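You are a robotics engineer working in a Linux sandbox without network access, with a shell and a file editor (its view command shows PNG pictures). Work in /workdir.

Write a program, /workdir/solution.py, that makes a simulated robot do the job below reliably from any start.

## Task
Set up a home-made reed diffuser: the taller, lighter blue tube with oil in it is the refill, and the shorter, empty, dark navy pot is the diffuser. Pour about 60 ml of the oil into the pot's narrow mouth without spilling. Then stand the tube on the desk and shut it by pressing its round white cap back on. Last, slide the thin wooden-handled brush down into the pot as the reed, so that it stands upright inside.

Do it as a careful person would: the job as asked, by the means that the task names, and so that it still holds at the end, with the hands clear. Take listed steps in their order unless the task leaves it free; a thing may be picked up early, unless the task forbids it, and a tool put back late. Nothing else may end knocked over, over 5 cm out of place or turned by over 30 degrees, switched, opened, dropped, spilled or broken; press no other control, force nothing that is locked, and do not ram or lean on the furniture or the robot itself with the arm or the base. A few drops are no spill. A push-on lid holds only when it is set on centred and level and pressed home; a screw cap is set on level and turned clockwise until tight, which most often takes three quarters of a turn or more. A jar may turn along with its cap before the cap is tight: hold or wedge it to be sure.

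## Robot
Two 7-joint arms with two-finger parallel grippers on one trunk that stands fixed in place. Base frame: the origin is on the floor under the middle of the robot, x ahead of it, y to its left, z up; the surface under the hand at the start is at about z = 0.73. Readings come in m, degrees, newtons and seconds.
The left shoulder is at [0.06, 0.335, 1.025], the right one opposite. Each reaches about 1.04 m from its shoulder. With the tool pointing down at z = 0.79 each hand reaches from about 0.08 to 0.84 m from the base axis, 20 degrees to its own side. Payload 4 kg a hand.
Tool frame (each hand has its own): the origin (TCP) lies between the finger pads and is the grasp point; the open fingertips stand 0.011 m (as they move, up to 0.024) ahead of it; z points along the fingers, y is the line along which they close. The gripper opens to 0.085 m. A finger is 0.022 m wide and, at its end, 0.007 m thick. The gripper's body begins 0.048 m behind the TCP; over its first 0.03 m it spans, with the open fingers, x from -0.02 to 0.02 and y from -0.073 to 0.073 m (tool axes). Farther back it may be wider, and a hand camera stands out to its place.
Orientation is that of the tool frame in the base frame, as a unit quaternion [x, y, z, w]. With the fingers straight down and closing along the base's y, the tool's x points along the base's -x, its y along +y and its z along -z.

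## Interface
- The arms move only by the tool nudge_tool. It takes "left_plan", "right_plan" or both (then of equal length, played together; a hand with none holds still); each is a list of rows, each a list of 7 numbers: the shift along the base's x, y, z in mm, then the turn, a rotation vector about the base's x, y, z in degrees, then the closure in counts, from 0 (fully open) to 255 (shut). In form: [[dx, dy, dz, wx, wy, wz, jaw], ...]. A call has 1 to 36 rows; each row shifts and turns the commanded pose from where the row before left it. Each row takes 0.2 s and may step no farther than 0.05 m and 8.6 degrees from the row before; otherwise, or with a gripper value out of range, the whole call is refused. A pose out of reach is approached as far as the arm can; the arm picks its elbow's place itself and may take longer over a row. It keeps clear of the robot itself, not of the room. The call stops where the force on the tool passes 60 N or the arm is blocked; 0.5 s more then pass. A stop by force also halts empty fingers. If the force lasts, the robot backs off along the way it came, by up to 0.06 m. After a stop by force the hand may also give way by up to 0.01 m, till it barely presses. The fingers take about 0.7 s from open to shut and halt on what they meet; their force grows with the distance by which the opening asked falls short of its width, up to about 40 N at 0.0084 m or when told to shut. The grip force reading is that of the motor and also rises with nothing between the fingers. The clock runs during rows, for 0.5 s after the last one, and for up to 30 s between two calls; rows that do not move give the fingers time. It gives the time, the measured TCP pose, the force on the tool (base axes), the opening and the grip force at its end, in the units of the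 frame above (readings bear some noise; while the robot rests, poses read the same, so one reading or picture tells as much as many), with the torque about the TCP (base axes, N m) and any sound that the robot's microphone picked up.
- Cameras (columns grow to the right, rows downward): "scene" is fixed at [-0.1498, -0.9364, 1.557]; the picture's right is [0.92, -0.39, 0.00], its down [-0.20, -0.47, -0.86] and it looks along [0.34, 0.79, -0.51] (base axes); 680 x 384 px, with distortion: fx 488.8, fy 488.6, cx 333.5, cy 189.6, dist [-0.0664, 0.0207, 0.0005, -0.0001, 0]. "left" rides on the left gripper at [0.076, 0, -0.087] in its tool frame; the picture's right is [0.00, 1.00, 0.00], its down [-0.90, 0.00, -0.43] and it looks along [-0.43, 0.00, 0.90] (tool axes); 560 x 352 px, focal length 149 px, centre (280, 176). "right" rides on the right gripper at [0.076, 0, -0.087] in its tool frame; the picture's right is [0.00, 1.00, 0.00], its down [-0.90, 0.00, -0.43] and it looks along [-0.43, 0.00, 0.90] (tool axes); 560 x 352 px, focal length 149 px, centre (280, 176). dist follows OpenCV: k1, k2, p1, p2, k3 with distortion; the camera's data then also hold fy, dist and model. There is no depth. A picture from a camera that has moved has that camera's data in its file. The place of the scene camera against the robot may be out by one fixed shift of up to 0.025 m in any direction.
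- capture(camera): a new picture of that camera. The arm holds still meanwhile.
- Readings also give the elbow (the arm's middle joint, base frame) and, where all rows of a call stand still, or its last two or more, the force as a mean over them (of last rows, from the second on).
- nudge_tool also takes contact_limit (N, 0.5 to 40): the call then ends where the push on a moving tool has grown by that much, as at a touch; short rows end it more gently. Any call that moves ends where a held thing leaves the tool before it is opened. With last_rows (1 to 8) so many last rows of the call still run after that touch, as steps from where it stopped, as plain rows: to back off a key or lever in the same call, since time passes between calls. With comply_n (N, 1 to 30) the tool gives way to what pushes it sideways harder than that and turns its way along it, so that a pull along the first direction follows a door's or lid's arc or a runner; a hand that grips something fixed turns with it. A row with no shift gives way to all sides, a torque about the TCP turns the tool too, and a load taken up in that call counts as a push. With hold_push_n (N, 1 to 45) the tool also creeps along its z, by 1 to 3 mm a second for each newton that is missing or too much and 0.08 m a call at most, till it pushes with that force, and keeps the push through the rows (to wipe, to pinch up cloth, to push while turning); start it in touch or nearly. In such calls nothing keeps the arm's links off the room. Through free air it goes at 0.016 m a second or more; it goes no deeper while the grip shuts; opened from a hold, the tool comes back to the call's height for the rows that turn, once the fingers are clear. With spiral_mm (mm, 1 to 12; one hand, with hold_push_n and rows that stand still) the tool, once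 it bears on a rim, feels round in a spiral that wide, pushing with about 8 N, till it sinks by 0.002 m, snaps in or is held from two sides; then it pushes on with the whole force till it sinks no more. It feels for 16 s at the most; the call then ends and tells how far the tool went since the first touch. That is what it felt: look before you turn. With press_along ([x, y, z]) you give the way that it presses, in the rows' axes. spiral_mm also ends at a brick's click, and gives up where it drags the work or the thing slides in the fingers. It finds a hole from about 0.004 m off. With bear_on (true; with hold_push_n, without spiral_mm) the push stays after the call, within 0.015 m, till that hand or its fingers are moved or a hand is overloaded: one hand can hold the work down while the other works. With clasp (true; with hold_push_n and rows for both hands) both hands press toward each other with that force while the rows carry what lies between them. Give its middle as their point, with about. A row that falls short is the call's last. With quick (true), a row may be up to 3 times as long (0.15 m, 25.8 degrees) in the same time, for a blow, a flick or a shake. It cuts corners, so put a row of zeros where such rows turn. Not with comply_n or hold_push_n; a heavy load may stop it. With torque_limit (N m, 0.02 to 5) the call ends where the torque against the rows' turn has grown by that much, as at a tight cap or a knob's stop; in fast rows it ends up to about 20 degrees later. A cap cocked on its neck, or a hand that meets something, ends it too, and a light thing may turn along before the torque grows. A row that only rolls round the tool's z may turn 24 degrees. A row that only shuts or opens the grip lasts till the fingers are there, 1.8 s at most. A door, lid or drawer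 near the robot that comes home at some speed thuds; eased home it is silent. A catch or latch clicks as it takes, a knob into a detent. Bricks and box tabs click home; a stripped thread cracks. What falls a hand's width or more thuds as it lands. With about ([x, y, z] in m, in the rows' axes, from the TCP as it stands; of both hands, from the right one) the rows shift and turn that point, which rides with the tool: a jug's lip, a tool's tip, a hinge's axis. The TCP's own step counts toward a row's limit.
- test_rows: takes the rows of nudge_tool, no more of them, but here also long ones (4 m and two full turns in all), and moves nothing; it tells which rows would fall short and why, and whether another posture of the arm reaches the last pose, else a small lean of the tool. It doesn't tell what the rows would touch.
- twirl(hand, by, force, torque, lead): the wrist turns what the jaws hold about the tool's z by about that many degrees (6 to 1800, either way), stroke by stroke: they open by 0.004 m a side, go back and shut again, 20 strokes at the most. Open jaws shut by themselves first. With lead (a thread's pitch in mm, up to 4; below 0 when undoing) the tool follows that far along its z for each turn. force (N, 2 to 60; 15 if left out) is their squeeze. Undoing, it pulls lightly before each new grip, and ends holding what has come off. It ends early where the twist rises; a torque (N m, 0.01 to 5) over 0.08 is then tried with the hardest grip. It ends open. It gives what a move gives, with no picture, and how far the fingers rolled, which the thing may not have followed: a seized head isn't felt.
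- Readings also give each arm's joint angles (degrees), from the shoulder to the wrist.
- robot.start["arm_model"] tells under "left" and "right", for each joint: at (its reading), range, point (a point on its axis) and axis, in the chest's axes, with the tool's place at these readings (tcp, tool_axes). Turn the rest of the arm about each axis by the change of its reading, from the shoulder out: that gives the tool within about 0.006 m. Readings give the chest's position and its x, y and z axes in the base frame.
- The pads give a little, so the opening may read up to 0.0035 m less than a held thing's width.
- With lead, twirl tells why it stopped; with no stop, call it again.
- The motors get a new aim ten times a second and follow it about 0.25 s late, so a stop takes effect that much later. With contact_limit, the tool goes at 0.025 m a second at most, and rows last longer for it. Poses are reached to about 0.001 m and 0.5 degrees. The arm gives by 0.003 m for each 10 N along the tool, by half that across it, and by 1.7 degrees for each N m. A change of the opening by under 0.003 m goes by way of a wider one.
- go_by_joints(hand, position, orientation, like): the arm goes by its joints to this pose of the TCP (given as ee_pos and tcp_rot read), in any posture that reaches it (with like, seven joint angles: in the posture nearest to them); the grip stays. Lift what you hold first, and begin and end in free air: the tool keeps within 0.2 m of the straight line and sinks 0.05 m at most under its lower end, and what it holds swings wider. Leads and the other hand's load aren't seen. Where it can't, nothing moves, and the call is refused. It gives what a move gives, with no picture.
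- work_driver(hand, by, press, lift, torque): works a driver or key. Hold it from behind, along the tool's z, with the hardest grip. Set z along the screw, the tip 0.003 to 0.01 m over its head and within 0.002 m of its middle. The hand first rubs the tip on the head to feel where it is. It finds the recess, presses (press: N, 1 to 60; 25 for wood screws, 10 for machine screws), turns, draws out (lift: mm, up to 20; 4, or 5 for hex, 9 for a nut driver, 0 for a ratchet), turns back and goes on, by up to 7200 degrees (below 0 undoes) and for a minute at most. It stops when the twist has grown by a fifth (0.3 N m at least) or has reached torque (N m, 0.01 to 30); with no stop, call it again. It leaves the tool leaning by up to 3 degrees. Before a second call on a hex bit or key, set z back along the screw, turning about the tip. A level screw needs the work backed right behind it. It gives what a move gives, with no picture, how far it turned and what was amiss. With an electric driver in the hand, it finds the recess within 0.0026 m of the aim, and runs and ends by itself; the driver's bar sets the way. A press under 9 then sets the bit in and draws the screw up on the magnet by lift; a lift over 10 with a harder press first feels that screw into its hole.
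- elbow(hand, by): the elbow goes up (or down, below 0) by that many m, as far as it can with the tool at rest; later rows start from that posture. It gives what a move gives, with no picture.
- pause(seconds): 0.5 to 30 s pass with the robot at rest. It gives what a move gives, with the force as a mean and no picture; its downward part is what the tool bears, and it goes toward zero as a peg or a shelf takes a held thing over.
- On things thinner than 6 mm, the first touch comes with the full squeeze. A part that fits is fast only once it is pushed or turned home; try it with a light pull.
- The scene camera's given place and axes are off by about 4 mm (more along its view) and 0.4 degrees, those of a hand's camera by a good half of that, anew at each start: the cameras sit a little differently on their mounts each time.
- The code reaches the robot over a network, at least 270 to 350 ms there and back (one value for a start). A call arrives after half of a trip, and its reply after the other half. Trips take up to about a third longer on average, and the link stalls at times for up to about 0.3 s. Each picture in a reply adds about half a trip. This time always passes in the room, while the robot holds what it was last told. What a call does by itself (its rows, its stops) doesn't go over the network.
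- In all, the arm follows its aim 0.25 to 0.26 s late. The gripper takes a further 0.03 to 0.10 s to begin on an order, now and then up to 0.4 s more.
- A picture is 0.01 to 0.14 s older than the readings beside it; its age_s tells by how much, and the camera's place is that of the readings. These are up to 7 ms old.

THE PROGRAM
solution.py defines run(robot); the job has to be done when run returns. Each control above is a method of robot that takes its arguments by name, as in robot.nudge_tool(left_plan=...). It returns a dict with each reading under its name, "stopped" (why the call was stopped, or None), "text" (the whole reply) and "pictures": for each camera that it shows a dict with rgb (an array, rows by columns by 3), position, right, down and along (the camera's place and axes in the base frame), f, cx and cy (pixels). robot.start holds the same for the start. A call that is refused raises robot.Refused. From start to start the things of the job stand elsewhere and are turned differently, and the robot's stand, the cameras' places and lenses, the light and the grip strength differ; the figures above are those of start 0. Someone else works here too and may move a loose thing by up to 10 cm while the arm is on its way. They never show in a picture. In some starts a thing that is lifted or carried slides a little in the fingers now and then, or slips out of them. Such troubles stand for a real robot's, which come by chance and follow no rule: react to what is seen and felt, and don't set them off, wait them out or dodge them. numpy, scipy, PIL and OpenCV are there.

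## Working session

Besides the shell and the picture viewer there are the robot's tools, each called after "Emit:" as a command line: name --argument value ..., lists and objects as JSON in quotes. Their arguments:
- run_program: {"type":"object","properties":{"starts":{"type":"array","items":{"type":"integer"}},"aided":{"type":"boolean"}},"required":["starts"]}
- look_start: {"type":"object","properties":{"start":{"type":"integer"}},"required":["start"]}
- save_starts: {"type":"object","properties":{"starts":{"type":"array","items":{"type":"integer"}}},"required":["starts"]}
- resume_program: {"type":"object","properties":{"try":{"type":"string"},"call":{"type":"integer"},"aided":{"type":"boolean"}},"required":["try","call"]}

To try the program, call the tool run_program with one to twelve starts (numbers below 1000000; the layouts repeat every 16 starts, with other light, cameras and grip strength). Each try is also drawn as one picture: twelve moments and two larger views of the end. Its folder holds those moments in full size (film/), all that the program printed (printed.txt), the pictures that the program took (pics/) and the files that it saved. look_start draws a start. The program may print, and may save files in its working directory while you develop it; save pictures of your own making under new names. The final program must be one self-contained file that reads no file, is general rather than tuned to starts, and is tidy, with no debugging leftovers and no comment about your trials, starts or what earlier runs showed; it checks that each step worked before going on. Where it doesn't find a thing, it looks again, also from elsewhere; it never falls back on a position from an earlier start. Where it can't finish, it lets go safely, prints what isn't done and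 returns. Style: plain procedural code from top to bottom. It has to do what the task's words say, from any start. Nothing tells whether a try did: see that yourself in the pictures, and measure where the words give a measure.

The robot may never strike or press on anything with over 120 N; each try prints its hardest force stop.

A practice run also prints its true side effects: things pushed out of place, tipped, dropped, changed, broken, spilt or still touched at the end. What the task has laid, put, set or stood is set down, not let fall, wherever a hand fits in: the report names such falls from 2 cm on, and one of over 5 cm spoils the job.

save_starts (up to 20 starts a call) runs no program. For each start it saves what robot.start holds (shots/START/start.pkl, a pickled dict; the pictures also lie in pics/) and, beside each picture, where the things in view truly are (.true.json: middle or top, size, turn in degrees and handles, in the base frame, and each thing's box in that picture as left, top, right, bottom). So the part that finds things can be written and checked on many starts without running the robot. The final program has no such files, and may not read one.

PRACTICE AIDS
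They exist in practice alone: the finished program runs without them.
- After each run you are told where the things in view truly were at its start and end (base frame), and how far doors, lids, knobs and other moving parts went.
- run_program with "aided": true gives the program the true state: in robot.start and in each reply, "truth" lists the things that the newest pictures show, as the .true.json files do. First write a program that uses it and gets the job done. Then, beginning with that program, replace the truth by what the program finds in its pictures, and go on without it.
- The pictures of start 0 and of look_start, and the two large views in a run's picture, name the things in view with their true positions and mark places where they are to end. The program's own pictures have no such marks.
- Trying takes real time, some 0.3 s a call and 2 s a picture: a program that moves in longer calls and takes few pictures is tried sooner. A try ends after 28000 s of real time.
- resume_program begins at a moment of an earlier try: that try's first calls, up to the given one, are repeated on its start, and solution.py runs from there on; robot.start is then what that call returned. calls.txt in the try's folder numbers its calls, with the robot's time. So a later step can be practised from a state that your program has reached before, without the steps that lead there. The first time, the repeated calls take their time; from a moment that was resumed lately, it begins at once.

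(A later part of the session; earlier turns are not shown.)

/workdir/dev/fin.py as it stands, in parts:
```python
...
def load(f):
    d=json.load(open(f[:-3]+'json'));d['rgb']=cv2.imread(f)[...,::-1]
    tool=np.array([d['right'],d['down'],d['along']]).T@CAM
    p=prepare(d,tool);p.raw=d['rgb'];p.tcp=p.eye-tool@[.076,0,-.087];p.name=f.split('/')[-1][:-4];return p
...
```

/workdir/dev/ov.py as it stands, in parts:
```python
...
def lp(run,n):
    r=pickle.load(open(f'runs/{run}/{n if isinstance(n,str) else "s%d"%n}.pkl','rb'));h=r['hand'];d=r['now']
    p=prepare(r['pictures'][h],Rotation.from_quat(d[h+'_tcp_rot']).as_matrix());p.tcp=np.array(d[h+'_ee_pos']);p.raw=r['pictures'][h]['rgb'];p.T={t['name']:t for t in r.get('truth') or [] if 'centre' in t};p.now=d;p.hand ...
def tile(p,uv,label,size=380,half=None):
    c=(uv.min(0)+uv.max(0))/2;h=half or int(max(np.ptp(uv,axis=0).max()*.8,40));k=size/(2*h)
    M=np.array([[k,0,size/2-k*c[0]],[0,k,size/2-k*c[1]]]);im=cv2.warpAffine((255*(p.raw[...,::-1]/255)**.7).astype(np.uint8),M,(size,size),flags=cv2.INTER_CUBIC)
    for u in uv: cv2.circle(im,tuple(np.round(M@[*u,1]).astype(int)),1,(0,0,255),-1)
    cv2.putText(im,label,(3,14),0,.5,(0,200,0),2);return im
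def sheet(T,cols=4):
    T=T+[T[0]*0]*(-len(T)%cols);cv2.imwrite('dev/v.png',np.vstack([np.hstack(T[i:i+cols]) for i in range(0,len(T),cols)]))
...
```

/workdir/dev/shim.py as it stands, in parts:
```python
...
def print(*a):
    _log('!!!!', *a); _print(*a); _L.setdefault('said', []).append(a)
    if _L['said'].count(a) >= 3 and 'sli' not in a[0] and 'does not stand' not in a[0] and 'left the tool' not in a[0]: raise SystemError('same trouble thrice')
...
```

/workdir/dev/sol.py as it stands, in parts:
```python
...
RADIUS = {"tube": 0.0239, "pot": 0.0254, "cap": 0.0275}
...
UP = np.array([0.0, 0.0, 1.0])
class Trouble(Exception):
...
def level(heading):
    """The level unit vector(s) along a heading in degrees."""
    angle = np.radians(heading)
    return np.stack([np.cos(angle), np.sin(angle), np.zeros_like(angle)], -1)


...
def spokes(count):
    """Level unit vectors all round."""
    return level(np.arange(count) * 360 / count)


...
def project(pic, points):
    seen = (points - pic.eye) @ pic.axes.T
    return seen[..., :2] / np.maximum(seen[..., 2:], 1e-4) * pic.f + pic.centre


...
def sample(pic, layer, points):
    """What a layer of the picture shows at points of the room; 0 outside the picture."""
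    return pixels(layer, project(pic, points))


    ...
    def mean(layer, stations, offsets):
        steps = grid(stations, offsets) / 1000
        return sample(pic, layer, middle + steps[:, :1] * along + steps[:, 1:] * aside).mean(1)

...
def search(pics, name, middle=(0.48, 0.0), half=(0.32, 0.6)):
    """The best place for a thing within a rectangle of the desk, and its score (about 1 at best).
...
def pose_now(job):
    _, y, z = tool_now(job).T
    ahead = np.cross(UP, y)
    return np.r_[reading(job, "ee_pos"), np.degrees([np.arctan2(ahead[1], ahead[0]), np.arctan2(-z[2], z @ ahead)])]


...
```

```bash
cd /workdir && cat dev/p2.py; cat dev/t35.py; cat dev/lg.sh; cat dev/shim.py
```

```text
# ---------------------------------------------------------------- moving the hand at work

def order(job, control, **arguments):
    """Calls one of the robot's controls and keeps its readings. Tells whether the call was stopped."""
    job.now = getattr(job.robot, control)(**arguments)
    job.heard += str(job.now.get("heard", ""))
    return job.now["stopped"]


def reading(job, name):
    return np.array(job.now[f"{job.hand}_{name}"])


def tool_now(job):
    return Rotation.from_quat(reading(job, "tcp_rot")).as_matrix()


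def pose_now(job):
    _, y, z = tool_now(job).T
    ahead = np.cross(UP, y)
    return np.r_[reading(job, "ee_pos"), np.degrees([np.arctan2(ahead[1], ahead[0]), np.arctan2(-z[2], z @ ahead)])]


def look(job):
    return prepare(job.robot.capture(camera=job.hand)["pictures"][job.hand], tool_now(job))


def plan_through(job, poses):
    """The argument of nudge_tool that leads through the poses, a row for each.

    A turn within the play of the joints is left out, as it would only shake the tool.
    """
    shifts = np.diff([reading(job, "ee_pos"), *poses[:, :3]], axis=0) * 1000
    tools = Rotation.from_matrix([tool_now(job), *tool_axes(poses)])
    turns = (tools[1:] * tools[:-1].inv()).as_rotvec(degrees=True)
    turns *= np.linalg.norm(turns, axis=1).sum() > 0.6
    return {f"{job.hand}_plan": [[*row, job.jaw[job.hand]] for row in np.c_[shifts, turns].tolist()]}


def glide(job, path, speed, turning, **limits):
    """Eases through the poses at about speed (m/s) and turning (degrees/s). Tells whether it was stopped."""
    path = np.array([pose_now(job), *path])
    path[:, 3] = np.unwrap(path[:, 3], period=360)
    legs = np.diff(path, axis=0)
    seconds = np.maximum(np.linalg.norm(legs[:, :3], axis=1) / speed, np.linalg.norm(legs[:, 3:], axis=1) / turning)
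    marks = np.r_[0, np.cumsum(seconds + 1e-6)]
    calls = int(np.ceil(marks[-1] / 6.8))
    share = np.linspace(0, 1, int(np.ceil(marks[-1] / calls / 0.2)) + 2)[1:]
    for call in range(calls):
        stations = (call + share ** 2 * (3 - 2 * share)) * marks[-1] / calls
        if order(job, "nudge_tool", **plan_through(job, along_path(path, marks, stations)), **limits):
            return True
    return False


def shortfall(job, pose):
    return pose[:3] - reading(job, "ee_pos")


def move(job, *path, speed=0.12, turning=25, **limits):
    """Follows the poses, and makes sure of the last."""
    for poses in (path, path[-1:]):
        if glide(job, poses, speed, turning, **limits):
            raise Trouble(f"a move was {job.now['stopped']}")
        if np.linalg.norm(shortfall(job, path[-1])) < 0.006:
            return
    raise Trouble("the arm fell short of its aim")


def creep(job, *path):
    """Moves among the things, slowly enough to stop at a touch."""
    move(job, *path, speed=0.03, turning=12, contact_limit=1.0)


def feel(job, pose, speed, force=3):
    """Moves toward the pose until something is touched. Tells whether it was."""
    return glide(job, [pose], speed, 12, contact_limit=force)


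def set_jaw(job, opening):
    job.jaw[job.hand] = round(255 * (1 - opening / OPEN))
    order(job, "nudge_tool", **{f"{job.hand}_plan": [[0] * 6 + [job.jaw[job.hand]]] * 3})


def swing_to(job, pose, angles=(0, 20, 0, 80, 0, 80, 0)):
    """Goes by the joints to a pose high over the desk, in the posture nearest to the angles."""
    pose = np.array(pose, float)
    if order(job, "go_by_joints", hand=job.hand, position=pose[:3].tolist(), like=[float(a) for a in angles],
             orientation=Rotation.from_matrix(tool_axes(pose)).as_quat().tolist()):
        raise Trouble(f"a move was stopped ({job.now['stopped']})")


# ---------------------------------------------------------------- looking over the desk

def survey(job, *needed):
    """Finds the things with both hand cameras, from further viewpoints if need be, and maps the clutter."""
    job.views, found = [], set()
    for x, y, heading in VIEWPOINTS:
        for job.hand in sorted(SIDE, key=lambda hand: SIDE[hand] * job.now[f"{hand}_ee_pos"][1]):
            swing_to(job, (x, SIDE[job.hand] * y, DESK + HIGH, SIDE[job.hand] * heading, 90))
            job.views.append(look(job))
        if len(job.views) < 4:
            continue
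        for name in job.loose:
            place, score = search(job.views, name)
            if score > 0.55:
                job.places[name] = place
                found.add(name)
        if found.issuperset(needed):
            job.clutter = clutter_distances(job)
            return
    raise Trouble(f"the {' and the '.join(sorted(set(needed) - found))} could not be found")


def look_again(job, name):
    """Finds a thing anew from close by, as someone may have moved it. Returns the picture."""
    pic = look(job)
    place, score = search([pic], name, job.places[name], (0.04, 0.04))
    if score < 0.45 or np.linalg.norm(place[:2] - job.places[name][:2]) > 0.015:
        raise Trouble(f"the {name} is not where it was")
    job.places[name] = place
    return pic


def posts(job, names):
    """Upright cylinders (x, y, radius, height) that cover the named things."""
    cover = []
    for name in job.places.keys() & names:
        place = job.places[name]
        if name == "brush":
            cover += [(*(place + step * level(place[2]))[:2], 0.011, 0.01) for step in span(0.09, 0.015)]
        else:
            cover.append((*place, RADIUS["cap"], HEIGHT[name] + 0.015 * (name == "tube")))
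    return cover


def distances(points, cylinders):
    """How far each point is from the nearest cylinder."""
    nearest = np.full(points.shape[:-1], np.inf)
    for x, y, radius, height in cylinders:
        out, over = np.hypot(points[..., 0] - x, points[..., 1] - y) - radius, points[..., 2] - DESK - height
        nearest = np.minimum(nearest, np.where((out > 0) & (over > 0), np.hypot(out, over), np.maximum(out, over)))
    return nearest


def seen_empty(job, points):
    """Whether a picture of the survey shows the bare desk through each point; well above it, anything as pale."""
    low = points[..., 2] < DESK + 0.035
    return np.max([np.where(low, sample(pic, pic.bare, points), sample(pic, pic.white, points))
                   for pic in job.views], 0) > 0.5


def bare_share(job, spots, name="tube", radius=0.036):
    """How much of the ground round each spot is bare desk, but for the named thing."""
    feet = above(spots, 0)[..., None, :] + radius * spokes(16)
    return (seen_empty(job, feet) | (distances(feet, posts(job, {name})) < 0.007)).mean(-1)


def clutter_distances(job):
    """For each cell of the space over the desk, how far it is from anything that is not a thing of the job."""
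    cells = CORNER + CELL * np.moveaxis(np.indices((70, 120, 30)), 0, -1)
    empty = seen_empty(job, cells)
    past_edge = np.cumsum(empty[..., :1], 0) > 2
    filled = np.logical_and.accumulate(~empty, 2) & past_edge
    filled &= (cells[..., 2] < DESK + 0.15) | (cells[..., 0] > 0.72)
    filled &= distances(cells[..., :1, :], posts(job, job.places)) > 0.03
    return distance_transform_edt(~filled) * CELL


# ---------------------------------------------------------------- choosing a hand and a way

def hand_balls(opening):
    """Balls (x, y, z, radius in the tool frame) that cover the fingers, the camera, the hand and the wrist."""
    half = opening / 2
    paired = [(0, half + 0.004, 0.008, 0.012), (0, half + 0.01, -0.02, 0.015), (0, half + 0.013, -0.045, 0.02),
              (0, 0.045, -0.075, 0.026), (0.081, 0.01, -0.097, 0.021), (0.06, 0.025, -0.18, 0.03)]
    middle = [(0, 0, -0.08, 0.03), (0, 0, -0.11, 0.04), (-0.04, 0, -0.1, 0.032), (0, 0, -0.15, 0.047),
              (0, 0, -0.2, 0.048), (0, 0, -0.25, 0.048), (0, 0, -0.31, 0.06)]
    return np.vstack([paired, np.multiply(paired, [1, -1, 1, 1]), middle])


def crowding(job, path, balls, handled):
    """A cost that grows as the balls, led along the path, come near anything but the handled things."""
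    poses = along_path(path, range(len(path)), np.arange(0, len(path) - 0.99, 0.1))
    centres = poses[:, None, :3] + balls[:, :3] @ np.swapaxes(tool_axes(poses), 1, 2)
    things = distances(centres, TRUNK + posts(job, job.places.keys() - handled))
    desk = np.where(balls[:, 2] < -0.07, centres[..., 2] - DESK, 1)
    clutter = map_coordinates(job.clutter, np.moveaxis((centres - CORNER) / CELL, 2, 0), order=1, mode="nearest")
    rooms = [(gap - balls[:, 3]).min() for gap in (things, desk, clutter)]
    return float(np.dot([20, 20, 5], np.exp(-np.array(rooms) / [0.006, 0.008, 0.012])))


def arm_at(job, hand, angles):
    """For each row of joint angles: the TCP, the tool's axes, and a point on each joint and its axis."""
    model = job.arms[hand]
    turn = np.tile(np.transpose(job.now["chest axes"]), (len(angles), 1, 1))
    shift, points, axes = np.array(job.now["chest position"]), [], []
    for point, axis, change in zip(model["point"], unit(np.array(model["axis"])), (angles - model["at"]).T):
        points.append(shift + turn @ point)
        axes.append(turn @ axis)
        turn = turn @ Rotation.from_rotvec(change[:, None] * axis, degrees=True).as_matrix()
        shift = points[-1] - turn @ point
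    return shift + turn @ model["tcp"], turn @ np.transpose(model["tool_axes"]), np.stack(points, 1), np.stack(axes, 1)


def step_toward(job, hand, angles, poses):
    """The joint angles after the least motion toward the poses; also the miss and the joints' places before it."""
    tcp, tool, points, axes = arm_at(job, hand, angles)
    miss = np.c_[poses[:, :3] - tcp, np.cross(tool, tool_axes(poses), axis=1).sum(2) / 2]
    levers = np.concatenate([np.cross(axes, tcp[:, None] - points), axes], 2)
    step = levers @ np.linalg.solve(np.swapaxes(levers, 1, 2) @ levers + 1e-4 * np.eye(6), miss[..., None])
    step = np.degrees(step[..., 0])
    step /= np.maximum(np.abs(step).max(1, keepdims=True) / 25, 1)
    return angles + step, np.linalg.norm(miss, axis=1), points


def strain(job, hand, paths):
    """For each path, the best posture to begin it in, and a cost for nearing joint limits, the mast and the desk."""
    seeds = [(swivel, 20, swivel, 90, roll, 60, -roll) for swivel, roll in grid([-60, 0, 60], [-90, 0, 90])]
    angles, tries = np.tile(seeds, (len(paths), 1)), np.repeat(paths, len(seeds), 0)
    for _ in range(20):
        angles = step_toward(job, hand, angles, tries[:, 0])[0]
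    first = angles = (angles + 180) % 360 - 180
    low, high = np.transpose(job.arms[hand]["range"])
    worst, travel = np.zeros((2, len(tries)))
    for leg in range(paths.shape[1] - 1):
        for share in (0.17, 0.33, 0.5, 0.67, 0.83, 1, 1, 1):
            before, poses = angles, (1 - share) * tries[:, leg] + share * tries[:, leg + 1]
            angles, miss, joints = step_toward(job, hand, angles, poses)
            margin = np.maximum(np.minimum(angles - low, high - angles).min(1), -10)
            room = distances(np.linspace(joints[:, 2:5], joints[:, 3:6], 4), [MAST]).min((0, 2))
            worst = np.maximum(worst, 10 * np.exp(-margin / 5) + 4 * np.exp(-room / 0.025)
                               + np.exp((DESK + 0.35 - joints[:, 3, 2]) / 0.07))
            travel += np.linalg.norm(angles - before, axis=1)
        worst += 100 * (miss > 0.003)
    costs = (worst + travel / 500).reshape(len(paths), -1)
    return first.reshape(len(paths), -1, 7)[np.arange(len(paths)), costs.argmin(1)], costs.min(1)


def ranked(job, ways):
    """Each way with each hand as (cost, hand, first posture, way), the best first."""
    paths = np.array([way.path for way in ways])
    paths[..., 3] = np.unwrap(paths[..., 3], period=360)
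    return sorted(((cost + way.cost, hand, angles, way) for hand in SIDE
                   for angles, cost, way in zip(*strain(job, hand, paths), ways)), key=lambda choice: choice[0])


def set_out(job, ways):
    """Parks one arm and brings the other to the beginning of the best way that it can follow. Returns that way."""
    tried = set()
    for cost, hand, angles, way in ranked(job, ways):
        kind = (hand, *(round(pose[3]) for pose in way.path))
        if cost > 60 or kind in tried or len(tried) == 14:
            continue
        tried.add(kind)
        job.hand = "left" if hand == "right" else "right"
        swing_to(job, (0.4, SIDE[job.hand] * 0.58, DESK + HIGH, 0, 90))
        job.hand = hand
        try:
            swing_to(job, way.path[0], angles)
        except (Trouble, job.robot.Refused):
            continue
        if "every row is in reach" in job.robot.test_rows(**plan_through(job, np.array(way.path)))["text"]:
            return way
    raise Trouble("neither hand has a clear way")
import sys,glob,pickle; sys.path.insert(0,'dev')
from ov import *
for d in sorted(sum((glob.glob(f'runs/{r}_start*') for r in sys.argv[1:]),[])):
    S=sorted(glob.glob(d+'/s*.pkl'),key=lambda f:int(f.split('/s')[-1][:-4]))
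    last=None;fin=None
    for f in S[-10:]:
        r=pickle.load(open(f,'rb'));T={t['name']:t for t in r['truth']};h=r['hand'];n=r['now']
        p=pose_now(SimpleNamespace(now=n,hand=h))
        if 'dusting brush' not in T: continue
        if 'brush pot' in T: pot=np.array(T['brush pot']['centre'])
        if p[4]<25 and p[2]<.9: last=(p,T['dusting brush'],n[h+'_grip_width'])
        fin=T['dusting brush']
    if last is None: continue
    p,b,w=last;a=level(p[3]);c=(np.array(b['centre'])-pot)*1000;t=np.radians(b['tilt'])
    print(d[5:],'pitch %.0f w %.1f z %.0f tilt %s along %.1f side %.1f foot %.1f rim %.1f -> %s'%(p[4]+94.5,w*1000,b['centre'][2]*1000,b['tilt'],c@a,c@np.cross(UP,a),c@a+98*np.sin(t),c@a-6*np.sin(t),fin['tilt']))
#!/bin/sh
# lg.sh run [from-pattern] [n]
grep -A${3:-2000} -m1 -- "${2:-.}" /workdir/runs/$1/log.txt | grep -v " pic [0-9]*$" | sed 's/ q \[[^]]*\]//; s/ cpu [0-9.]*//; s/  */ /g; s/stopped in //; s/(.* hand): the force.*//' | cut -c1-150


# ======== development logging only
import pickle as _pk, time as _tm
np.set_printoptions(precision=1, suppress=True, linewidth=200)
_L = dict(n=0, T={}, calls=0, fits=[], log=open('log.txt', 'w'))
_print = print
def _log(*a): _print(*a, file=_L['log'], flush=True)
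def print(*a):
    _log('!!!!', *a); _print(*a); _L.setdefault('said', []).append(a)
    if _L['said'].count(a) >= 3 and 'sli' not in a[0] and 'does not stand' not in a[0] and 'left the tool' not in a[0]: raise SystemError('same trouble thrice')
class _Robot:
    def __init__(s, r): s.r = r; s.start = r.start; s.Refused = r.Refused
    def __getattr__(s, k):
        def call(**a):
            r = getattr(s.r, k)(**a); _L['calls'] += 1
            if k == 'capture':
                _L['raw'] = r['pictures']; _L['T'] = {t['name']: t for t in r.get('truth') or [] if 'centre' in t}
            elif k == 'test_rows': _log('   test_rows', r['text'][:300])
            else:
                j = _L['job']; old = j.now; j.now = r; p = pose_now(j); h = j.hand; j.now = old
                _log('  c%d t%.0f %s %s' % (_L['calls'], r['time_s'], k[:5], h[0]), np.r_[p[:3]*1000, p[3:]], 'w%.1f' % (r[h+'_grip_width']*1000), 'F', r.get(h+'_mean force', r[h+'_wrist_force']),
                     'q', [round(v) for v in r[h+'_joint angles']], r.get('heard') or '', ('STOP ' + r['stopped'][:90]) if r['stopped'] else '')
            return r
        return call
def _wrap(name, after):
    f = globals()[name]
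    def g(*a, **k):
        if a and hasattr(a[0], 'robot'): _L['job'] = a[0]
        t = _tm.process_time(); r = f(*a, **k); after(r, _tm.process_time() - t, *a); return r
    globals()[name] = g
_N = {'tube': 'ball tube', 'pot': 'brush pot', 'cap': 'ball tube cap', 'brush': 'dusting brush'}
def _true(n):
    t = _L['T'].get(_N[n]); return '' if not t else 'TRUE %s tilt %s' % (t['centre'], t.get('tilt'))
def _look(r, t, job):
    _L['n'] += 1; r.n = _L['n']; r.tcp = reading(job, 'ee_pos')
    _pk.dump(dict(pictures=_L['raw'], truth=list(_L['T'].values()), now={k: v for k, v in job.now.items() if k != 'pictures'}, hand=job.hand), open('s%d.pkl' % r.n, 'wb'))
    _log('  pic', r.n)
    for n in ('pot', 'tube'):
        if _L['T'].get(_N[n], {}).get('tilt', 0) > 0 and not (job.load and job.load.name == n): _log('  TILTED', n, _true(n))
def _fit(r, t, pic, outline, origin, axes, leeway, *a):
    _L['fits'].append((pic.n, outline, origin, axes, leeway, r)); _pk.dump(_L['fits'], open('fits.pkl', 'wb'))
    _log('     fit%d pic%d' % (len(_L['fits']) - 1, pic.n), r[0]*[1000, 1000, 1000, 1], 'sup %.2f cpu %.1f' % (r[1], t))
_wrap('order', lambda *a: None); _wrap('look', _look); _wrap('fit_outline', _fit)
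_wrap('search', lambda r, t, pics, n, *a: _log('     search', n, r[0][:2]*1000, r[0][2:], '%.2f' % r[1], _true(n)))
_wrap('measure_top', lambda r, t, pic, n, *a: _log('     top', n, r*1000, _true(n)))
_wrap('measure_oil', lambda r, t, pic, n, *a: _log('     OIL', n, r))
_wrap('measure_load', lambda ok, t, j, r: _log('     load' if ok else '     NOFIT', j.load.name, j.load.offset*1000, 'pitch %.1f slid %.1f tilt %.1f' % (j.load.pitch, np.linalg.norm(j.load.offset - j.load.first[0])*1000, pose_now(j)[4] - j.load.pitch), 'at', (r.tcp + r.tool @ j.load.offset)*1000, _true(j.load.name)))
_wrap('fit_held_brush', lambda r, t, *a: _log('     ferrule %.1f sup %.2f' % (r[0][0]*1000, r[1])))
_wrap('ranked', lambda r, t, *a: [_log('  WAY %.2f (room %.2f)' % (c, w.cost), h, q, {k: np.round(v, 3).tolist() for k, v in vars(w).items() if k not in ('path', 'cost')}, 'cpu %.1f' % t) for c, h, q, w in r[:2]])
_wrap('reed_scores', lambda r, t, *a: _log('     reed %.2f' % r.max(), r.argmax()))
_wrap('tip_out', lambda r, t, *a: _log('     OIL est %.1f' % r))
_run = run
def run(robot): _run(_Robot(robot))
```

```bash
cd /workdir && for s in 76 84; do echo == $s; grep -v " pic [0-9]*$" runs/041_start$s/log.txt | sed 's/ q \[[^]]*\]//; s/ cpu [0-9.]*//; s/  */ /g' | cut -c1-170 | tail -62 | head -46; done
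```

```text
== 76
 reed 0.21 184
 reed 0.00 0
 reed 0.34 137
 reed 0.52 71
!!!! While standing the brush in the pot: the brush does not stand in the pot.
 c249 t597 nudge r [ 539.8 -299.9 1100.3 -0.2 89.9] w84.8 F [-0.12, 0.0, 0.28] 
 c250 t598 nudge r [ 539.8 -299.9 1100.3 -0.2 89.9] w84.8 F [0.02, 0.34, -0.09] 
 c251 t600 go_by l [ 359.3 170.1 1100.4 -0. 89.9] w84.7 F [0.2, -0.3, -0.8] 
 c253 t603 go_by r [ 359.5 -169.5 1099.9 -0.2 89.9] w84.8 F [-0.4, 0.5, 0.3] 
 c255 t606 go_by r [ 540.5 -300.6 1100.1 -0.2 90.2] w84.8 F [0.1, -0.9, 0.2] 
 c257 t609 go_by l [ 540.5 300.1 1100.2 0.2 89.9] w84.7 F [0.3, 0.0, 0.2] 
 search pot [ 365.5 -117. ] [] 0.95 TRUE [0.364, -0.116, 0.785] tilt 0
 search brush [ 397.5 -334. ] [86.6] 1.15 TRUE [0.394, -0.335, 0.734] tilt 89
 WAY 1.87 (room 0.49) right [ -0.6 6.3 -16.3 90.4 6.5 85.2 70.3] {'heading': 105.0, 'grip': [95]}
 WAY 1.95 (room 0.79) right [13.1 5.6 -0.8 90.9 4.9 85. 72.3] {'heading': 120.0, 'grip': [95]}
 c259 t616 go_by l [ 399.4 579.8 1099.8 0.1 89.8] w84.7 F [-0.3, 0.3, -0.4] 
 c260 t620 go_by r [ 401. -271.5 1100.1 86.8 95.1] w84.8 F [0.8, 0.4, -0.5] 
 test_rows every row is in reach
 c262 t622 nudge r [ 401.2 -271.6 1100.1 86.8 95.1] w38.8 F [-0.1, -0.04, -0.01] 
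 c263 t625 nudge r [ 400.6 -271.9 924.7 86.8 95.1] w38.8 F [0.2, -0.4, -0.5] 
 search brush [ 396.5 -329. ] [86.6] 1.13 TRUE [0.394, -0.335, 0.734] tilt 89
 c265 t632 nudge r [ 401. -266. 810.6 86.8 95.1] w38.8 F [-0.1, -0.2, 0.2] 
 search brush [ 396.5 -330. ] [87.] 0.96 TRUE [0.394, -0.335, 0.734] tilt 89
 c267 t635 nudge r [ 399.6 -272.1 768.2 86.8 95.1] w38.8 F [-0.2, -1.1, 0.3] 
 c268 t639 nudge r [ 400.2 -272. 753.6 86.8 95. ] w38.8 F [-1.0, 0.8, 0.7] STOP stopped in row 14 (right hand): the force on the tool changed by as much as was asked; the
 c269 t640 nudge r [ 399.2 -272.1 756. 86.8 95. ] w38.8 F [-0.6, -0.4, -0.1] 
 c270 t642 nudge r [ 399.2 -272. 755.8 86.8 95. ] w17.8 F [-0.03, 0.0, -0.09] 
 c271 t644 nudge r [ 398.9 -272.2 785. 86.8 95. ] w17.8 F [-0.1, 0.0, -0.3] 
 ferrule -1.5 sup 1.46
 load brush [-57.5 0.6 25.9] pitch 95.0 slid 1.5 tilt -0.1 at [ 396.1 -331.7 764.1] TRUE [0.395, -0.336, 0.763] tilt 89
 c273 t647 nudge r [ 398.9 -268. 924.7 86.8 95. ] w17.8 F [0.5, 1.1, 0.1] 
 c274 t648 nudge r [ 386. -189. 926. 104.8 90. ] w17.8 F [0.0, 0.6, 0.1] 
 ferrule 1.0 sup 1.89
 load brush [-56.5 0.6 25.9] pitch 95.0 slid 0.5 tilt -5.0 at [ 401. -243.5 900.1] TRUE [0.401, -0.247, 0.891] tilt 78
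 fit59 pic86 [ 4.4 -1.3 2. 0. ] sup 0.94
 fit60 pic86 [-0. 0. -0. 0.] sup 1.00
 top pot [ 365.7 -112.4 842. ] TRUE [0.364, -0.116, 0.785] tilt 0
 c276 t654 nudge r [ 371.9 -139.8 1064.5 104.9 5.2] w17.8 F [0.9, 0.0, 0.0] 
 ferrule -2.0 sup 1.66
 load brush [-58.5 0.6 26. ] pitch 95.0 slid 2.5 tilt -89.9 at [ 367.4 -119.6 1003.9] TRUE [0.365, -0.112, 1.001] tilt 6
 c278 t658 nudge r [ 371.7 -138.2 1020.8 105. 5.2] w17.8 F [0.3, 0.2, -1.0] 
 ferrule 0.5 sup 1.59
 load brush [-58. 0.6 26. ] pitch 95.0 slid 2.0 tilt -89.8 at [ 367.1 -118.1 960.7] TRUE [0.364, -0.11, 0.957] tilt 6
 c280 t662 nudge r [ 372.3 -137.6 960. 104.9 5.3] w17.8 F [0.5, 0.4, -0.4] 
 c281 t666 nudge r [ 375.1 -151.4 904.7 104.9 2. ] w17.8 F [0.8, -0.2, 0.9] 
 c282 t669 nudge r [ 375. -151.9 894.1 105. 1.9] w17.8 F [-0.7, -0.4, -0.3] STOP stopped in row 11 (right hand): the force on the tool changed by as much as was asked; th
== 84
 reed 0.22 17
 reed 0.16 9
 reed 0.23 65
 reed 0.25 51
!!!! While standing the brush in the pot: the brush does not stand in the pot.
 c166 t426 nudge l [ 540.1 300.2 1100.2 0. 90. ] w85.1 F [0.2, 0.5, 0.2] 
 c167 t428 nudge l [ 540.1 300.2 1100.2 0. 90. ] w85.1 F [0.02, -0.08, -0.17] 
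 c168 t430 go_by r [ 359.7 -169.9 1100.3 -0. 89.8] w85.3 F [0.5, -0.1, 0.3] 
 c170 t433 go_by l [ 359.6 169.4 1099.9 0. 89.9] w85.1 F [-0.3, -0.6, 0.3] 
 c172 t436 go_by l [ 540.1 300.5 1099.5 -0. 89.8] w85.1 F [0.2, 0.2, 0.8] 
 c174 t439 go_by r [ 539.7 -300.5 1099.9 -0.1 90. ] w85.3 F [-0.2, 0.2, 0.6] 
 search pot [325. 299.5] [] 0.94 TRUE [0.322, 0.301, 0.785] tilt 0
 search brush [ 401. -271.] [88.1] 1.16 TRUE [0.402, -0.271, 0.734] tilt 89
 WAY 1.76 (room 0.20) left [ 59.6 50.1 21.9 19.1 -21.3 108. -141.3] {'heading': 90.0, 'grip': [95]}
 WAY 1.92 (room 0.41) right [-17.2 20.7 -64.4 84.1 25.2 94.3 41.5] {'heading': 90.0, 'grip': [100]}
 c176 t446 go_by r [ 399.8 -580.3 1100.6 -0.1 89.9] w85.3 F [-0.9, -0.7, 0.7] 
 c177 t454 go_by l [ 403. -208.1 1100.1 88.1 95. ] w85.1 F [0.1, -0.6, 0.2] 
 test_rows every row is in reach
 c179 t456 nudge l [ 403.1 -208.1 1100. 88.1 95. ] w38.6 F [-0.15, -0.21, -0.08] 
 c180 t458 nudge l [ 403.5 -209. 925.6 88.1 95. ] w38.6 F [0.0, 0.0, 0.3] 
 search brush [ 402. -268.5] [88.5] 1.14 TRUE [0.402, -0.271, 0.734] tilt 89
 c182 t465 nudge l [ 402.8 -204.4 810.6 88.1 95. ] w38.6 F [0.4, 0.4, 0.3] 
 search brush [ 402.5 -269. ] [88.1] 1.08 TRUE [0.402, -0.271, 0.734] tilt 89
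 c184 t468 nudge l [ 405.4 -212.3 767.5 88.1 95. ] w38.6 F [0.2, -0.1, 0.4] 
 c185 t472 nudge l [ 403.9 -211. 753.3 88.1 95. ] w38.6 F [0.0, -0.6, 0.3] STOP stopped in row 14 (left hand): the force on the tool changed by as much as was asked; the 
 c186 t474 nudge l [ 404.1 -211. 755.6 88.1 95. ] w38.6 F [-0.1, 0.1, 0.4] 
 c187 t475 nudge l [ 404. -211. 755.3 88.1 95. ] w18.3 F [0.13, 0.02, -0.04] 
 c188 t477 nudge l [ 404.3 -211.8 785.3 88.1 95. ] w18.3 F [-0.3, 0.3, 0.6] 
 ferrule -0.5 sup 1.55
 load brush [-56.5 0.4 25.3] pitch 95.0 slid 0.5 tilt 0.0 at [ 402.7 -270.3 765. ] TRUE [0.403, -0.272, 0.764] tilt 89
 c190 t480 nudge l [ 404.5 -206.7 926.1 88.1 95. ] w18.3 F [0.0, 0.3, -0.4] 
 c191 t485 nudge l [325.3 223.6 924.2 89.8 90.1] w18.3 F [1.0, -0.5, -0.3] 
 ferrule 0.5 sup 1.36
 load brush [-56. 0.4 25.3] pitch 95.0 slid 0.0 tilt -4.9 at [325.4 167.5 899. ] TRUE [0.325, 0.166, 0.895] tilt 82
 fit72 pic63 [2.2 2.4 1.3 0. ] sup 0.85
 fit73 pic63 [-0. 0. -0. 0.] sup 0.99
 top pot [322.6 301.7 841.3] TRUE [0.322, 0.301, 0.785] tilt 0
 c193 t491 nudge l [ 322.1 276.5 1064.6 90. 5. ] w18.3 F [-0.5, 0.9, 0.0] 
 ferrule -1.0 sup 1.50
 load brush [-57. 0.4 25.4] pitch 95.0 slid 1.0 tilt -90.0 at [ 322.6 296.8 1005.6] TRUE [0.322, 0.305, 1.005] tilt 6
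 c195 t494 nudge l [ 322.2 275.3 1018.5 90. 5. ] w18.3 F [0.2, 0.2, 0.0] 
 ferrule 0.0 sup 1.44
 load brush [-57. 0.4 25.4] pitch 95.0 slid 1.0 tilt -90.0 at [322.7 295.6 959.5] TRUE [0.322, 0.303, 0.959] tilt 6
 c197 t498 nudge l [322.2 274.8 958. 90. 5. ] w18.3 F [-0.1, -0.4, 0.3] 
 c198 t502 nudge l [321.4 262.1 904.1 90. 2.1] w18.3 F [0.1, -0.8, 0.0] 
 c199 t506 nudge l [322.1 261.4 892.9 89.9 1.9] w18.3 F [0.5, 0.0, 0.1] STOP stopped in row 12 (left hand): the force on the tool changed by as much as was asked; the 
```

```bash
cd /workdir; cat dev/ov.py; cat > dev/t37.py <<'E'
import sys,glob,pickle; sys.path.insert(0,'dev')
from ov import *
for d in sorted(sum((glob.glob(f'runs/{r}_start*') for r in sys.argv[1:]),[])):
    import re
    out=[]
    for l in open(d+'/log.txt'):
        m=re.match(r'\s+pic (\d+)',l)
        if m: n=int(m[1])
        m=re.search(r'load brush .*pitch (\S+) slid (\S+) tilt (\S+) at.*tilt (\d+)',l)
        if m: out.append('p%d:%.0f/%.0f s%s d%.0f'%(n,float(m[1]),float(m[3]),m[2],90+float(m[3])-int(m[4]) if float(m[3])>-45 else int(m[4])))
        if l.startswith('!!!!') and 'brush' in l: out.append('\n      '+l.split(':',1)[1].strip()[:60])
    print(d,' | '.join(out))
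E
python dev/t37.py 041
```

```text
import sys,pickle; sys.path.insert(0,'dev')
from sol import *
np.set_printoptions(precision=1,suppress=True,linewidth=200)
def lp(run,n):
    r=pickle.load(open(f'runs/{run}/{n if isinstance(n,str) else "s%d"%n}.pkl','rb'));h=r['hand'];d=r['now']
    p=prepare(r['pictures'][h],Rotation.from_quat(d[h+'_tcp_rot']).as_matrix());p.tcp=np.array(d[h+'_ee_pos']);p.raw=r['pictures'][h]['rgb'];p.T={t['name']:t for t in r.get('truth') or [] if 'centre' in t};p.now=d;p.hand=h;return p
def tile(p,uv,label,size=380,half=None):
    c=(uv.min(0)+uv.max(0))/2;h=half or int(max(np.ptp(uv,axis=0).max()*.8,40));k=size/(2*h)
    M=np.array([[k,0,size/2-k*c[0]],[0,k,size/2-k*c[1]]]);im=cv2.warpAffine((255*(p.raw[...,::-1]/255)**.7).astype(np.uint8),M,(size,size),flags=cv2.INTER_CUBIC)
    for u in uv: cv2.circle(im,tuple(np.round(M@[*u,1]).astype(int)),1,(0,0,255),-1)
    cv2.putText(im,label,(3,14),0,.5,(0,200,0),2);return im
def sheet(T,cols=4):
    T=T+[T[0]*0]*(-len(T)%cols);cv2.imwrite('dev/v.png',np.vstack([np.hstack(T[i:i+cols]) for i in range(0,len(T),cols)]))
def drawn(p,o,origin,axes,v): return project(p,origin+(v[:3]+o[0]@Rotation.from_rotvec([0,v[3],0],degrees=True).as_matrix().T)@axes.T)
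if __name__=='__main__':
    T=[]
    for a in sys.argv[1:]:
        if '_' in a: run=a;F=pickle.load(open(f'runs/{run}/fits.pkl','rb'));continue
        if a[0]=='p': T.append(tile(lp(run,int(a[1:])),np.array([[280.,190]]),f'{run} {a}',half=110));continue
        n,o,origin,axes,lee,(v,s)=F[int(a)];p=lp(run,n);T.append(tile(p,drawn(p,o,origin,axes,v),f'{run} fit{a} pic{n} {s:.2f}'))
    sheet(T)
runs/041_start71 p36:100/0 s2.5 d0 | 
      a move was stopped in row 7 (right hand): the held thing lef | 
      the brush does not stand in the pot. | p47:100/-0 s1.0 d1 | p48:100/-10 s1.5 d5 | p49:100/-90 s2.0 d8 | p50:100/-90 s1.5 d8 | 
      the brush droops in the fingers. | p51:100/-90 s1.0 d8 | 
      the brush did not get down to the desk. | 
      the brush does not stand in the pot. | p63:100/0 s1.5 d1 | p64:100/-10 s3.0 d1 | p65:100/-90 s1.5 d1 | p66:100/-90 s2.0 d1
runs/041_start73 p36:100/0 s0.5 d1 | p37:100/-10 s1.5 d1 | p38:100/-90 s2.0 d1 | p39:100/-90 s1.5 d1
runs/041_start74 p36:95/-0 s1.0 d1 | p37:95/-5 s1.5 d0 | p38:95/-90 s0.5 d1 | p39:95/-90 s0.5 d1
runs/041_start76 p47:100/0 s2.0 d0 | 
      a move was stopped in row 7 (right hand): the held thing lef | 
      the brush does not stand in the pot. | p58:100/0 s2.5 d0 | p59:100/-10 s2.5 d0 | p60:100/-90 s2.0 d10 | p61:100/-90 s2.0 d10 | 
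      the brush droops in the fingers. | p62:100/-90 s1.5 d10 | p63:100/-0 s3.0 d-0 | 
      the brush does not stand in the pot. | p74:100/0 s2.0 d0 | 
      a move was stopped in row 7 (right hand): the held thing lef | 
      the brush does not stand in the pot. | p85:95/-0 s1.5 d1 | p86:95/-5 s0.5 d7 | p87:95/-90 s2.5 d6 | p88:95/-90 s2.0 d6
runs/041_start80 p42:100/-0 s0.0 d1 | p43:100/-10 s1.0 d0 | p44:100/-90 s1.0 d1 | p45:100/-90 s0.5 d1
runs/041_start84 
      a move was stopped in row 5 (left hand): the held thing left | 
      the brush does not stand in the pot. | p62:95/0 s0.5 d1 | p63:95/-5 s0.0 d3 | p64:95/-90 s1.0 d6 | p65:95/-90 s1.0 d6
runs/041_start85 p36:100/0 s1.0 d1 | 
      a move was stopped in row 7 (right hand): the held thing lef | 
      the brush does not stand in the pot. | p47:100/-0 s1.5 d1 | p48:100/-10 s2.5 d0 | p49:100/-90 s2.0 d1 | p50:100/-90 s2.0 d1
runs/041_start86 p35:100/0 s1.0 d1 | p36:100/-10 s2.0 d0 | p37:100/-90 s0.5 d1 | p38:100/-90 s0.0 d1
runs/041_start87 p36:95/0 s1.0 d1 | p37:95/-5 s1.0 d1 | p38:95/-90 s1.0 d0 | p39:95/-90 s1.5 d0 | 
      the brush has missed the pot. | p41:95/-93 s0.5 d4 | p42:95/-0 s1.5 d-0 | 
      the brush does not stand in the pot. | 
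      the fingers missed the brush. | 
      the brush does not stand in the pot. | p63:100/0 s1.5 d1 | p64:100/-10 s3.0 d1 | p65:100/-90 s1.0 d1 | p66:100/-90 s1.0 d1
runs/041_start88 
      the fingers missed the brush. | 
      the brush does not stand in the pot. | p46:100/0 s1.0 d0 | p47:100/-10 s2.0 d0 | p48:100/-90 s1.5 d1 | p49:100/-90 s1.5 d1
```

```bash
cd /workdir && grep -n "^BRUSH_GRIP" dev_bak038/p1.py; cat > dev/t38.py <<'E'
import sys; sys.path.insert(0,'dev')
from ov import *
T=[]
for run,n,lab in [(73,39,'100 d1'),(74,39,'95 d1'),(76,88,'95 d6'),(84,65,'95 d6'),(71,50,'100 d8'),(76,61,'100 d10'),(86,38,'100 d1'),(87,39,'95 d0'),(87,40,'in'),(73,40,'in'),(84,66,'in'),(74,40,'in')]:
    p=lp(f'041_start{run}',n)
    T.append(tile(p,np.array([[280.,255]]),f'{run} p{n} {lab}',half=75))
sheet(T)
E
python dev/t38.py
```

```text
44:BRUSH_GRIP = 0.04  # from its middle toward the bristles
```

View /workdir/dev/v.png

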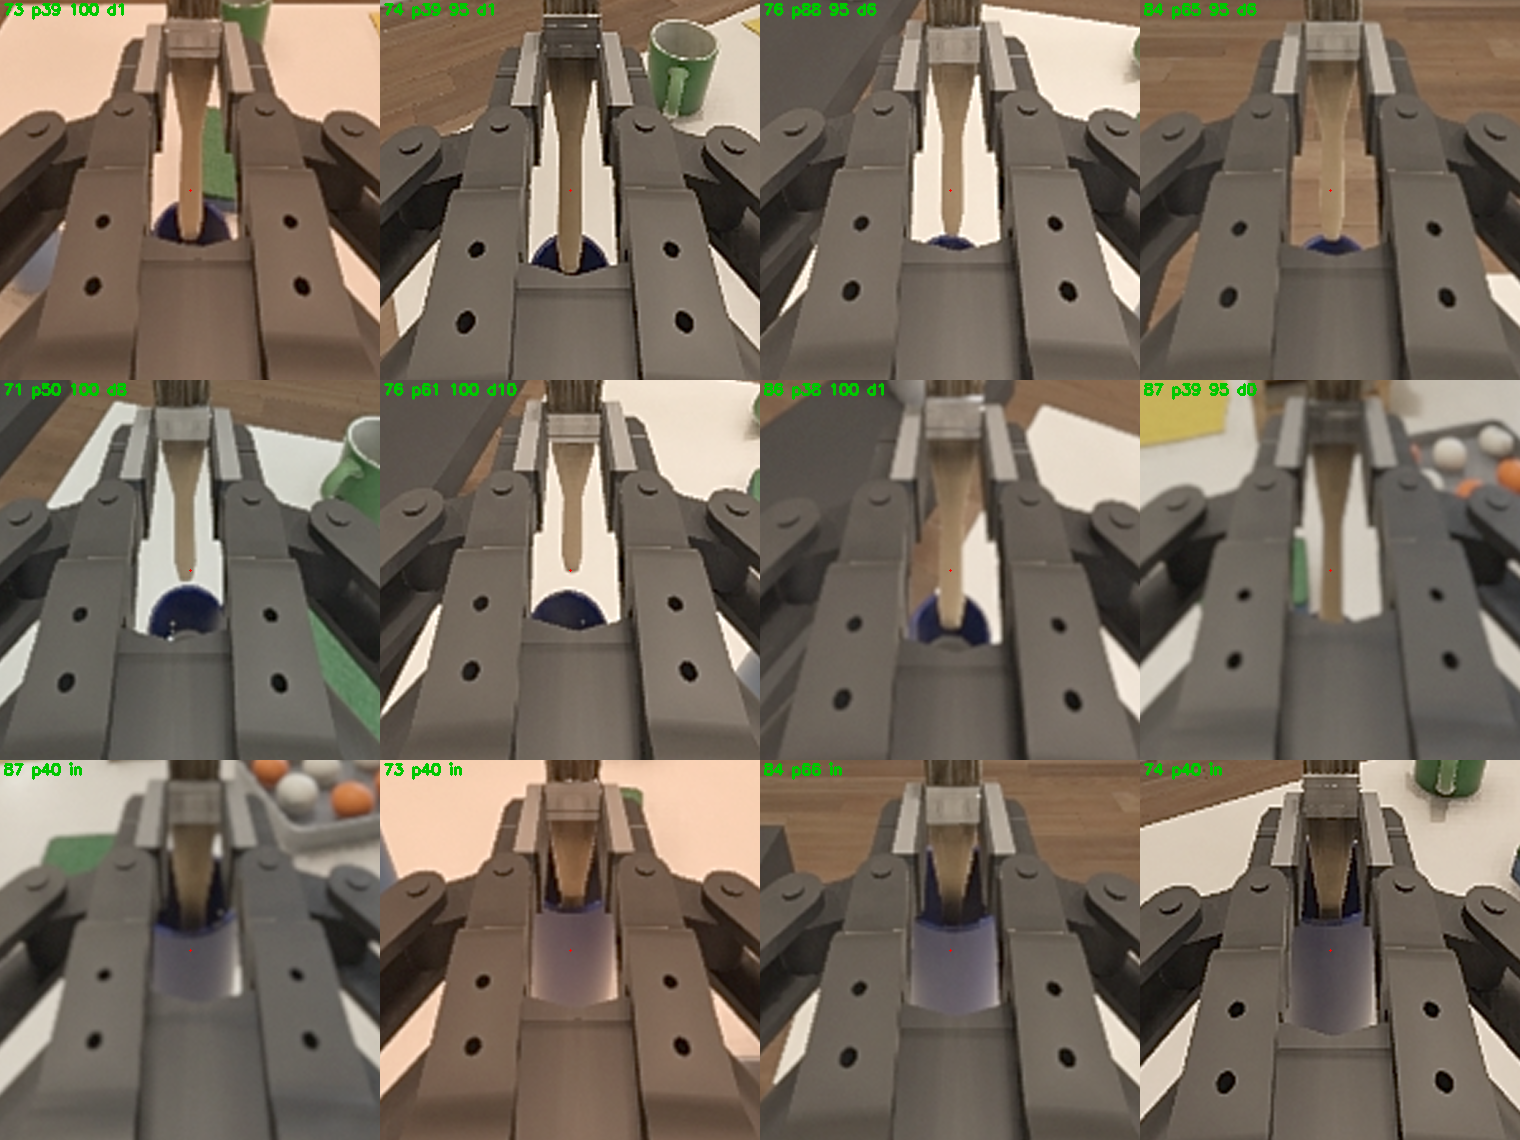

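```bash
cd /workdir && cat > dev/t39.py <<'E'
import sys,glob,re; sys.path.insert(0,'dev')
from ov import *
T=[]
for d in sorted(sum((glob.glob(f'runs/{r}_start*') for r in sys.argv[1:]),[])):
    mouth=None
    for l in open(d+'/log.txt'):
        m=re.search(r'top pot \[(.*?)\]',l)
        if m: mouth=np.array(m[1].split(),float)/1000
        m=re.match(r'\s+pic (\d+)',l)
        if m and mouth is not None and int(m[1])>30:
            r=pickle.load(open(f'{d}/s{m[1]}.pkl','rb'));q=pose_now(SimpleNamespace(now=r['now'],hand=r['hand']))
            if q[4]<25 and q[2]<.91:
                pic=lp(d[5:],int(m[1]));heading=q[3]
                opening = mouth + np.vstack([0.006 * spokes(6), 0.014 * spokes(12)])
                wall = mouth - RADIUS["pot"] * level(heading) - np.linspace(0.01, 0.03, 5)[:, None] * UP
                print(d,m[1],'%.2f %.2f'%(sample(pic, pic.wood, opening).mean(),sample(pic, pic.blue, wall).mean()),sample(pic,pic.warmth,wall)*100,sample(pic,pic.grey,wall)*100, 'wood',sample(pic,pic.wood,wall))
                T.append(tile(pic,project(pic,np.vstack([opening,wall])),d[5:],half=50))
sheet(T)
E
python dev/t39.py 041
```

```text
runs/041_start71 67 0.66 0.99 [-12.9 -12.8 -12.3 -11.3 -10.7] [39.6 40.1 41.  41.9 43.3] wood [0. 0. 0. 0. 0.]
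runs/041_start73 40 0.74 0.99 [-12.3 -12.5 -12.  -11.2 -11. ] [35.6 36.5 37.6 38.5 39.3] wood [0. 0. 0. 0. 0.]
runs/041_start74 40 0.64 1.00 [-13.5 -12.6 -12.2 -12.3 -11.6] [26.5 26.3 26.7 27.5 28.8] wood [0. 0. 0. 0. 0.]
runs/041_start76 89 0.56 1.00 [-15.5 -15.  -14.9 -15.2 -14.5] [35.3 36.7 36.8 37.  37. ] wood [0. 0. 0. 0. 0.]
runs/041_start80 46 0.61 1.00 [-12.5 -16.3 -12.8 -12.6 -12. ] [13.5 22.7 37.3 38.3 39.6] wood [0. 0. 0. 0. 0.]
runs/041_start84 66 0.55 1.00 [-13.1 -13.9 -13.1 -12.4 -12.2] [34.7 36.4 37.8 39.2 39.8] wood [0. 0. 0. 0. 0.]
runs/041_start85 51 0.70 0.94 [ -9.9 -18.  -13.7 -13.  -13. ] [12.6 26.  37.2 37.8 38.8] wood [0. 0. 0. 0. 0.]
runs/041_start86 39 0.73 1.00 [-12.2 -13.1 -12.5 -12.5 -12.9] [29.1 36.3 38.  38.8 40.4] wood [0. 0. 0. 0. 0.]
runs/041_start87 40 0.57 0.40 [-7.6 -7.  -6.3 -5.6 -5.4] [30.6 31.  31.8 32.1 32.6] wood [0. 0. 0. 0. 0.]
runs/041_start87 41 0.56 0.45 [-7.6 -6.5 -6.6 -7.1 -6.2] [30.8 31.  31.6 32.7 33. ] wood [0. 0. 0. 0. 0.]
runs/041_start87 67 0.60 0.98 [-12.8 -11.7 -11.3 -10.9 -10.8] [40.3 41.8 42.9 44.  44.6] wood [0. 0. 0. 0. 0.]
runs/041_start88 50 0.54 1.00 [-15.  -14.3 -14.7 -14.4 -13.4] [40.4 42.2 42.8 43.2 43.9] wood [0. 0. 0. 0. 0.]
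```

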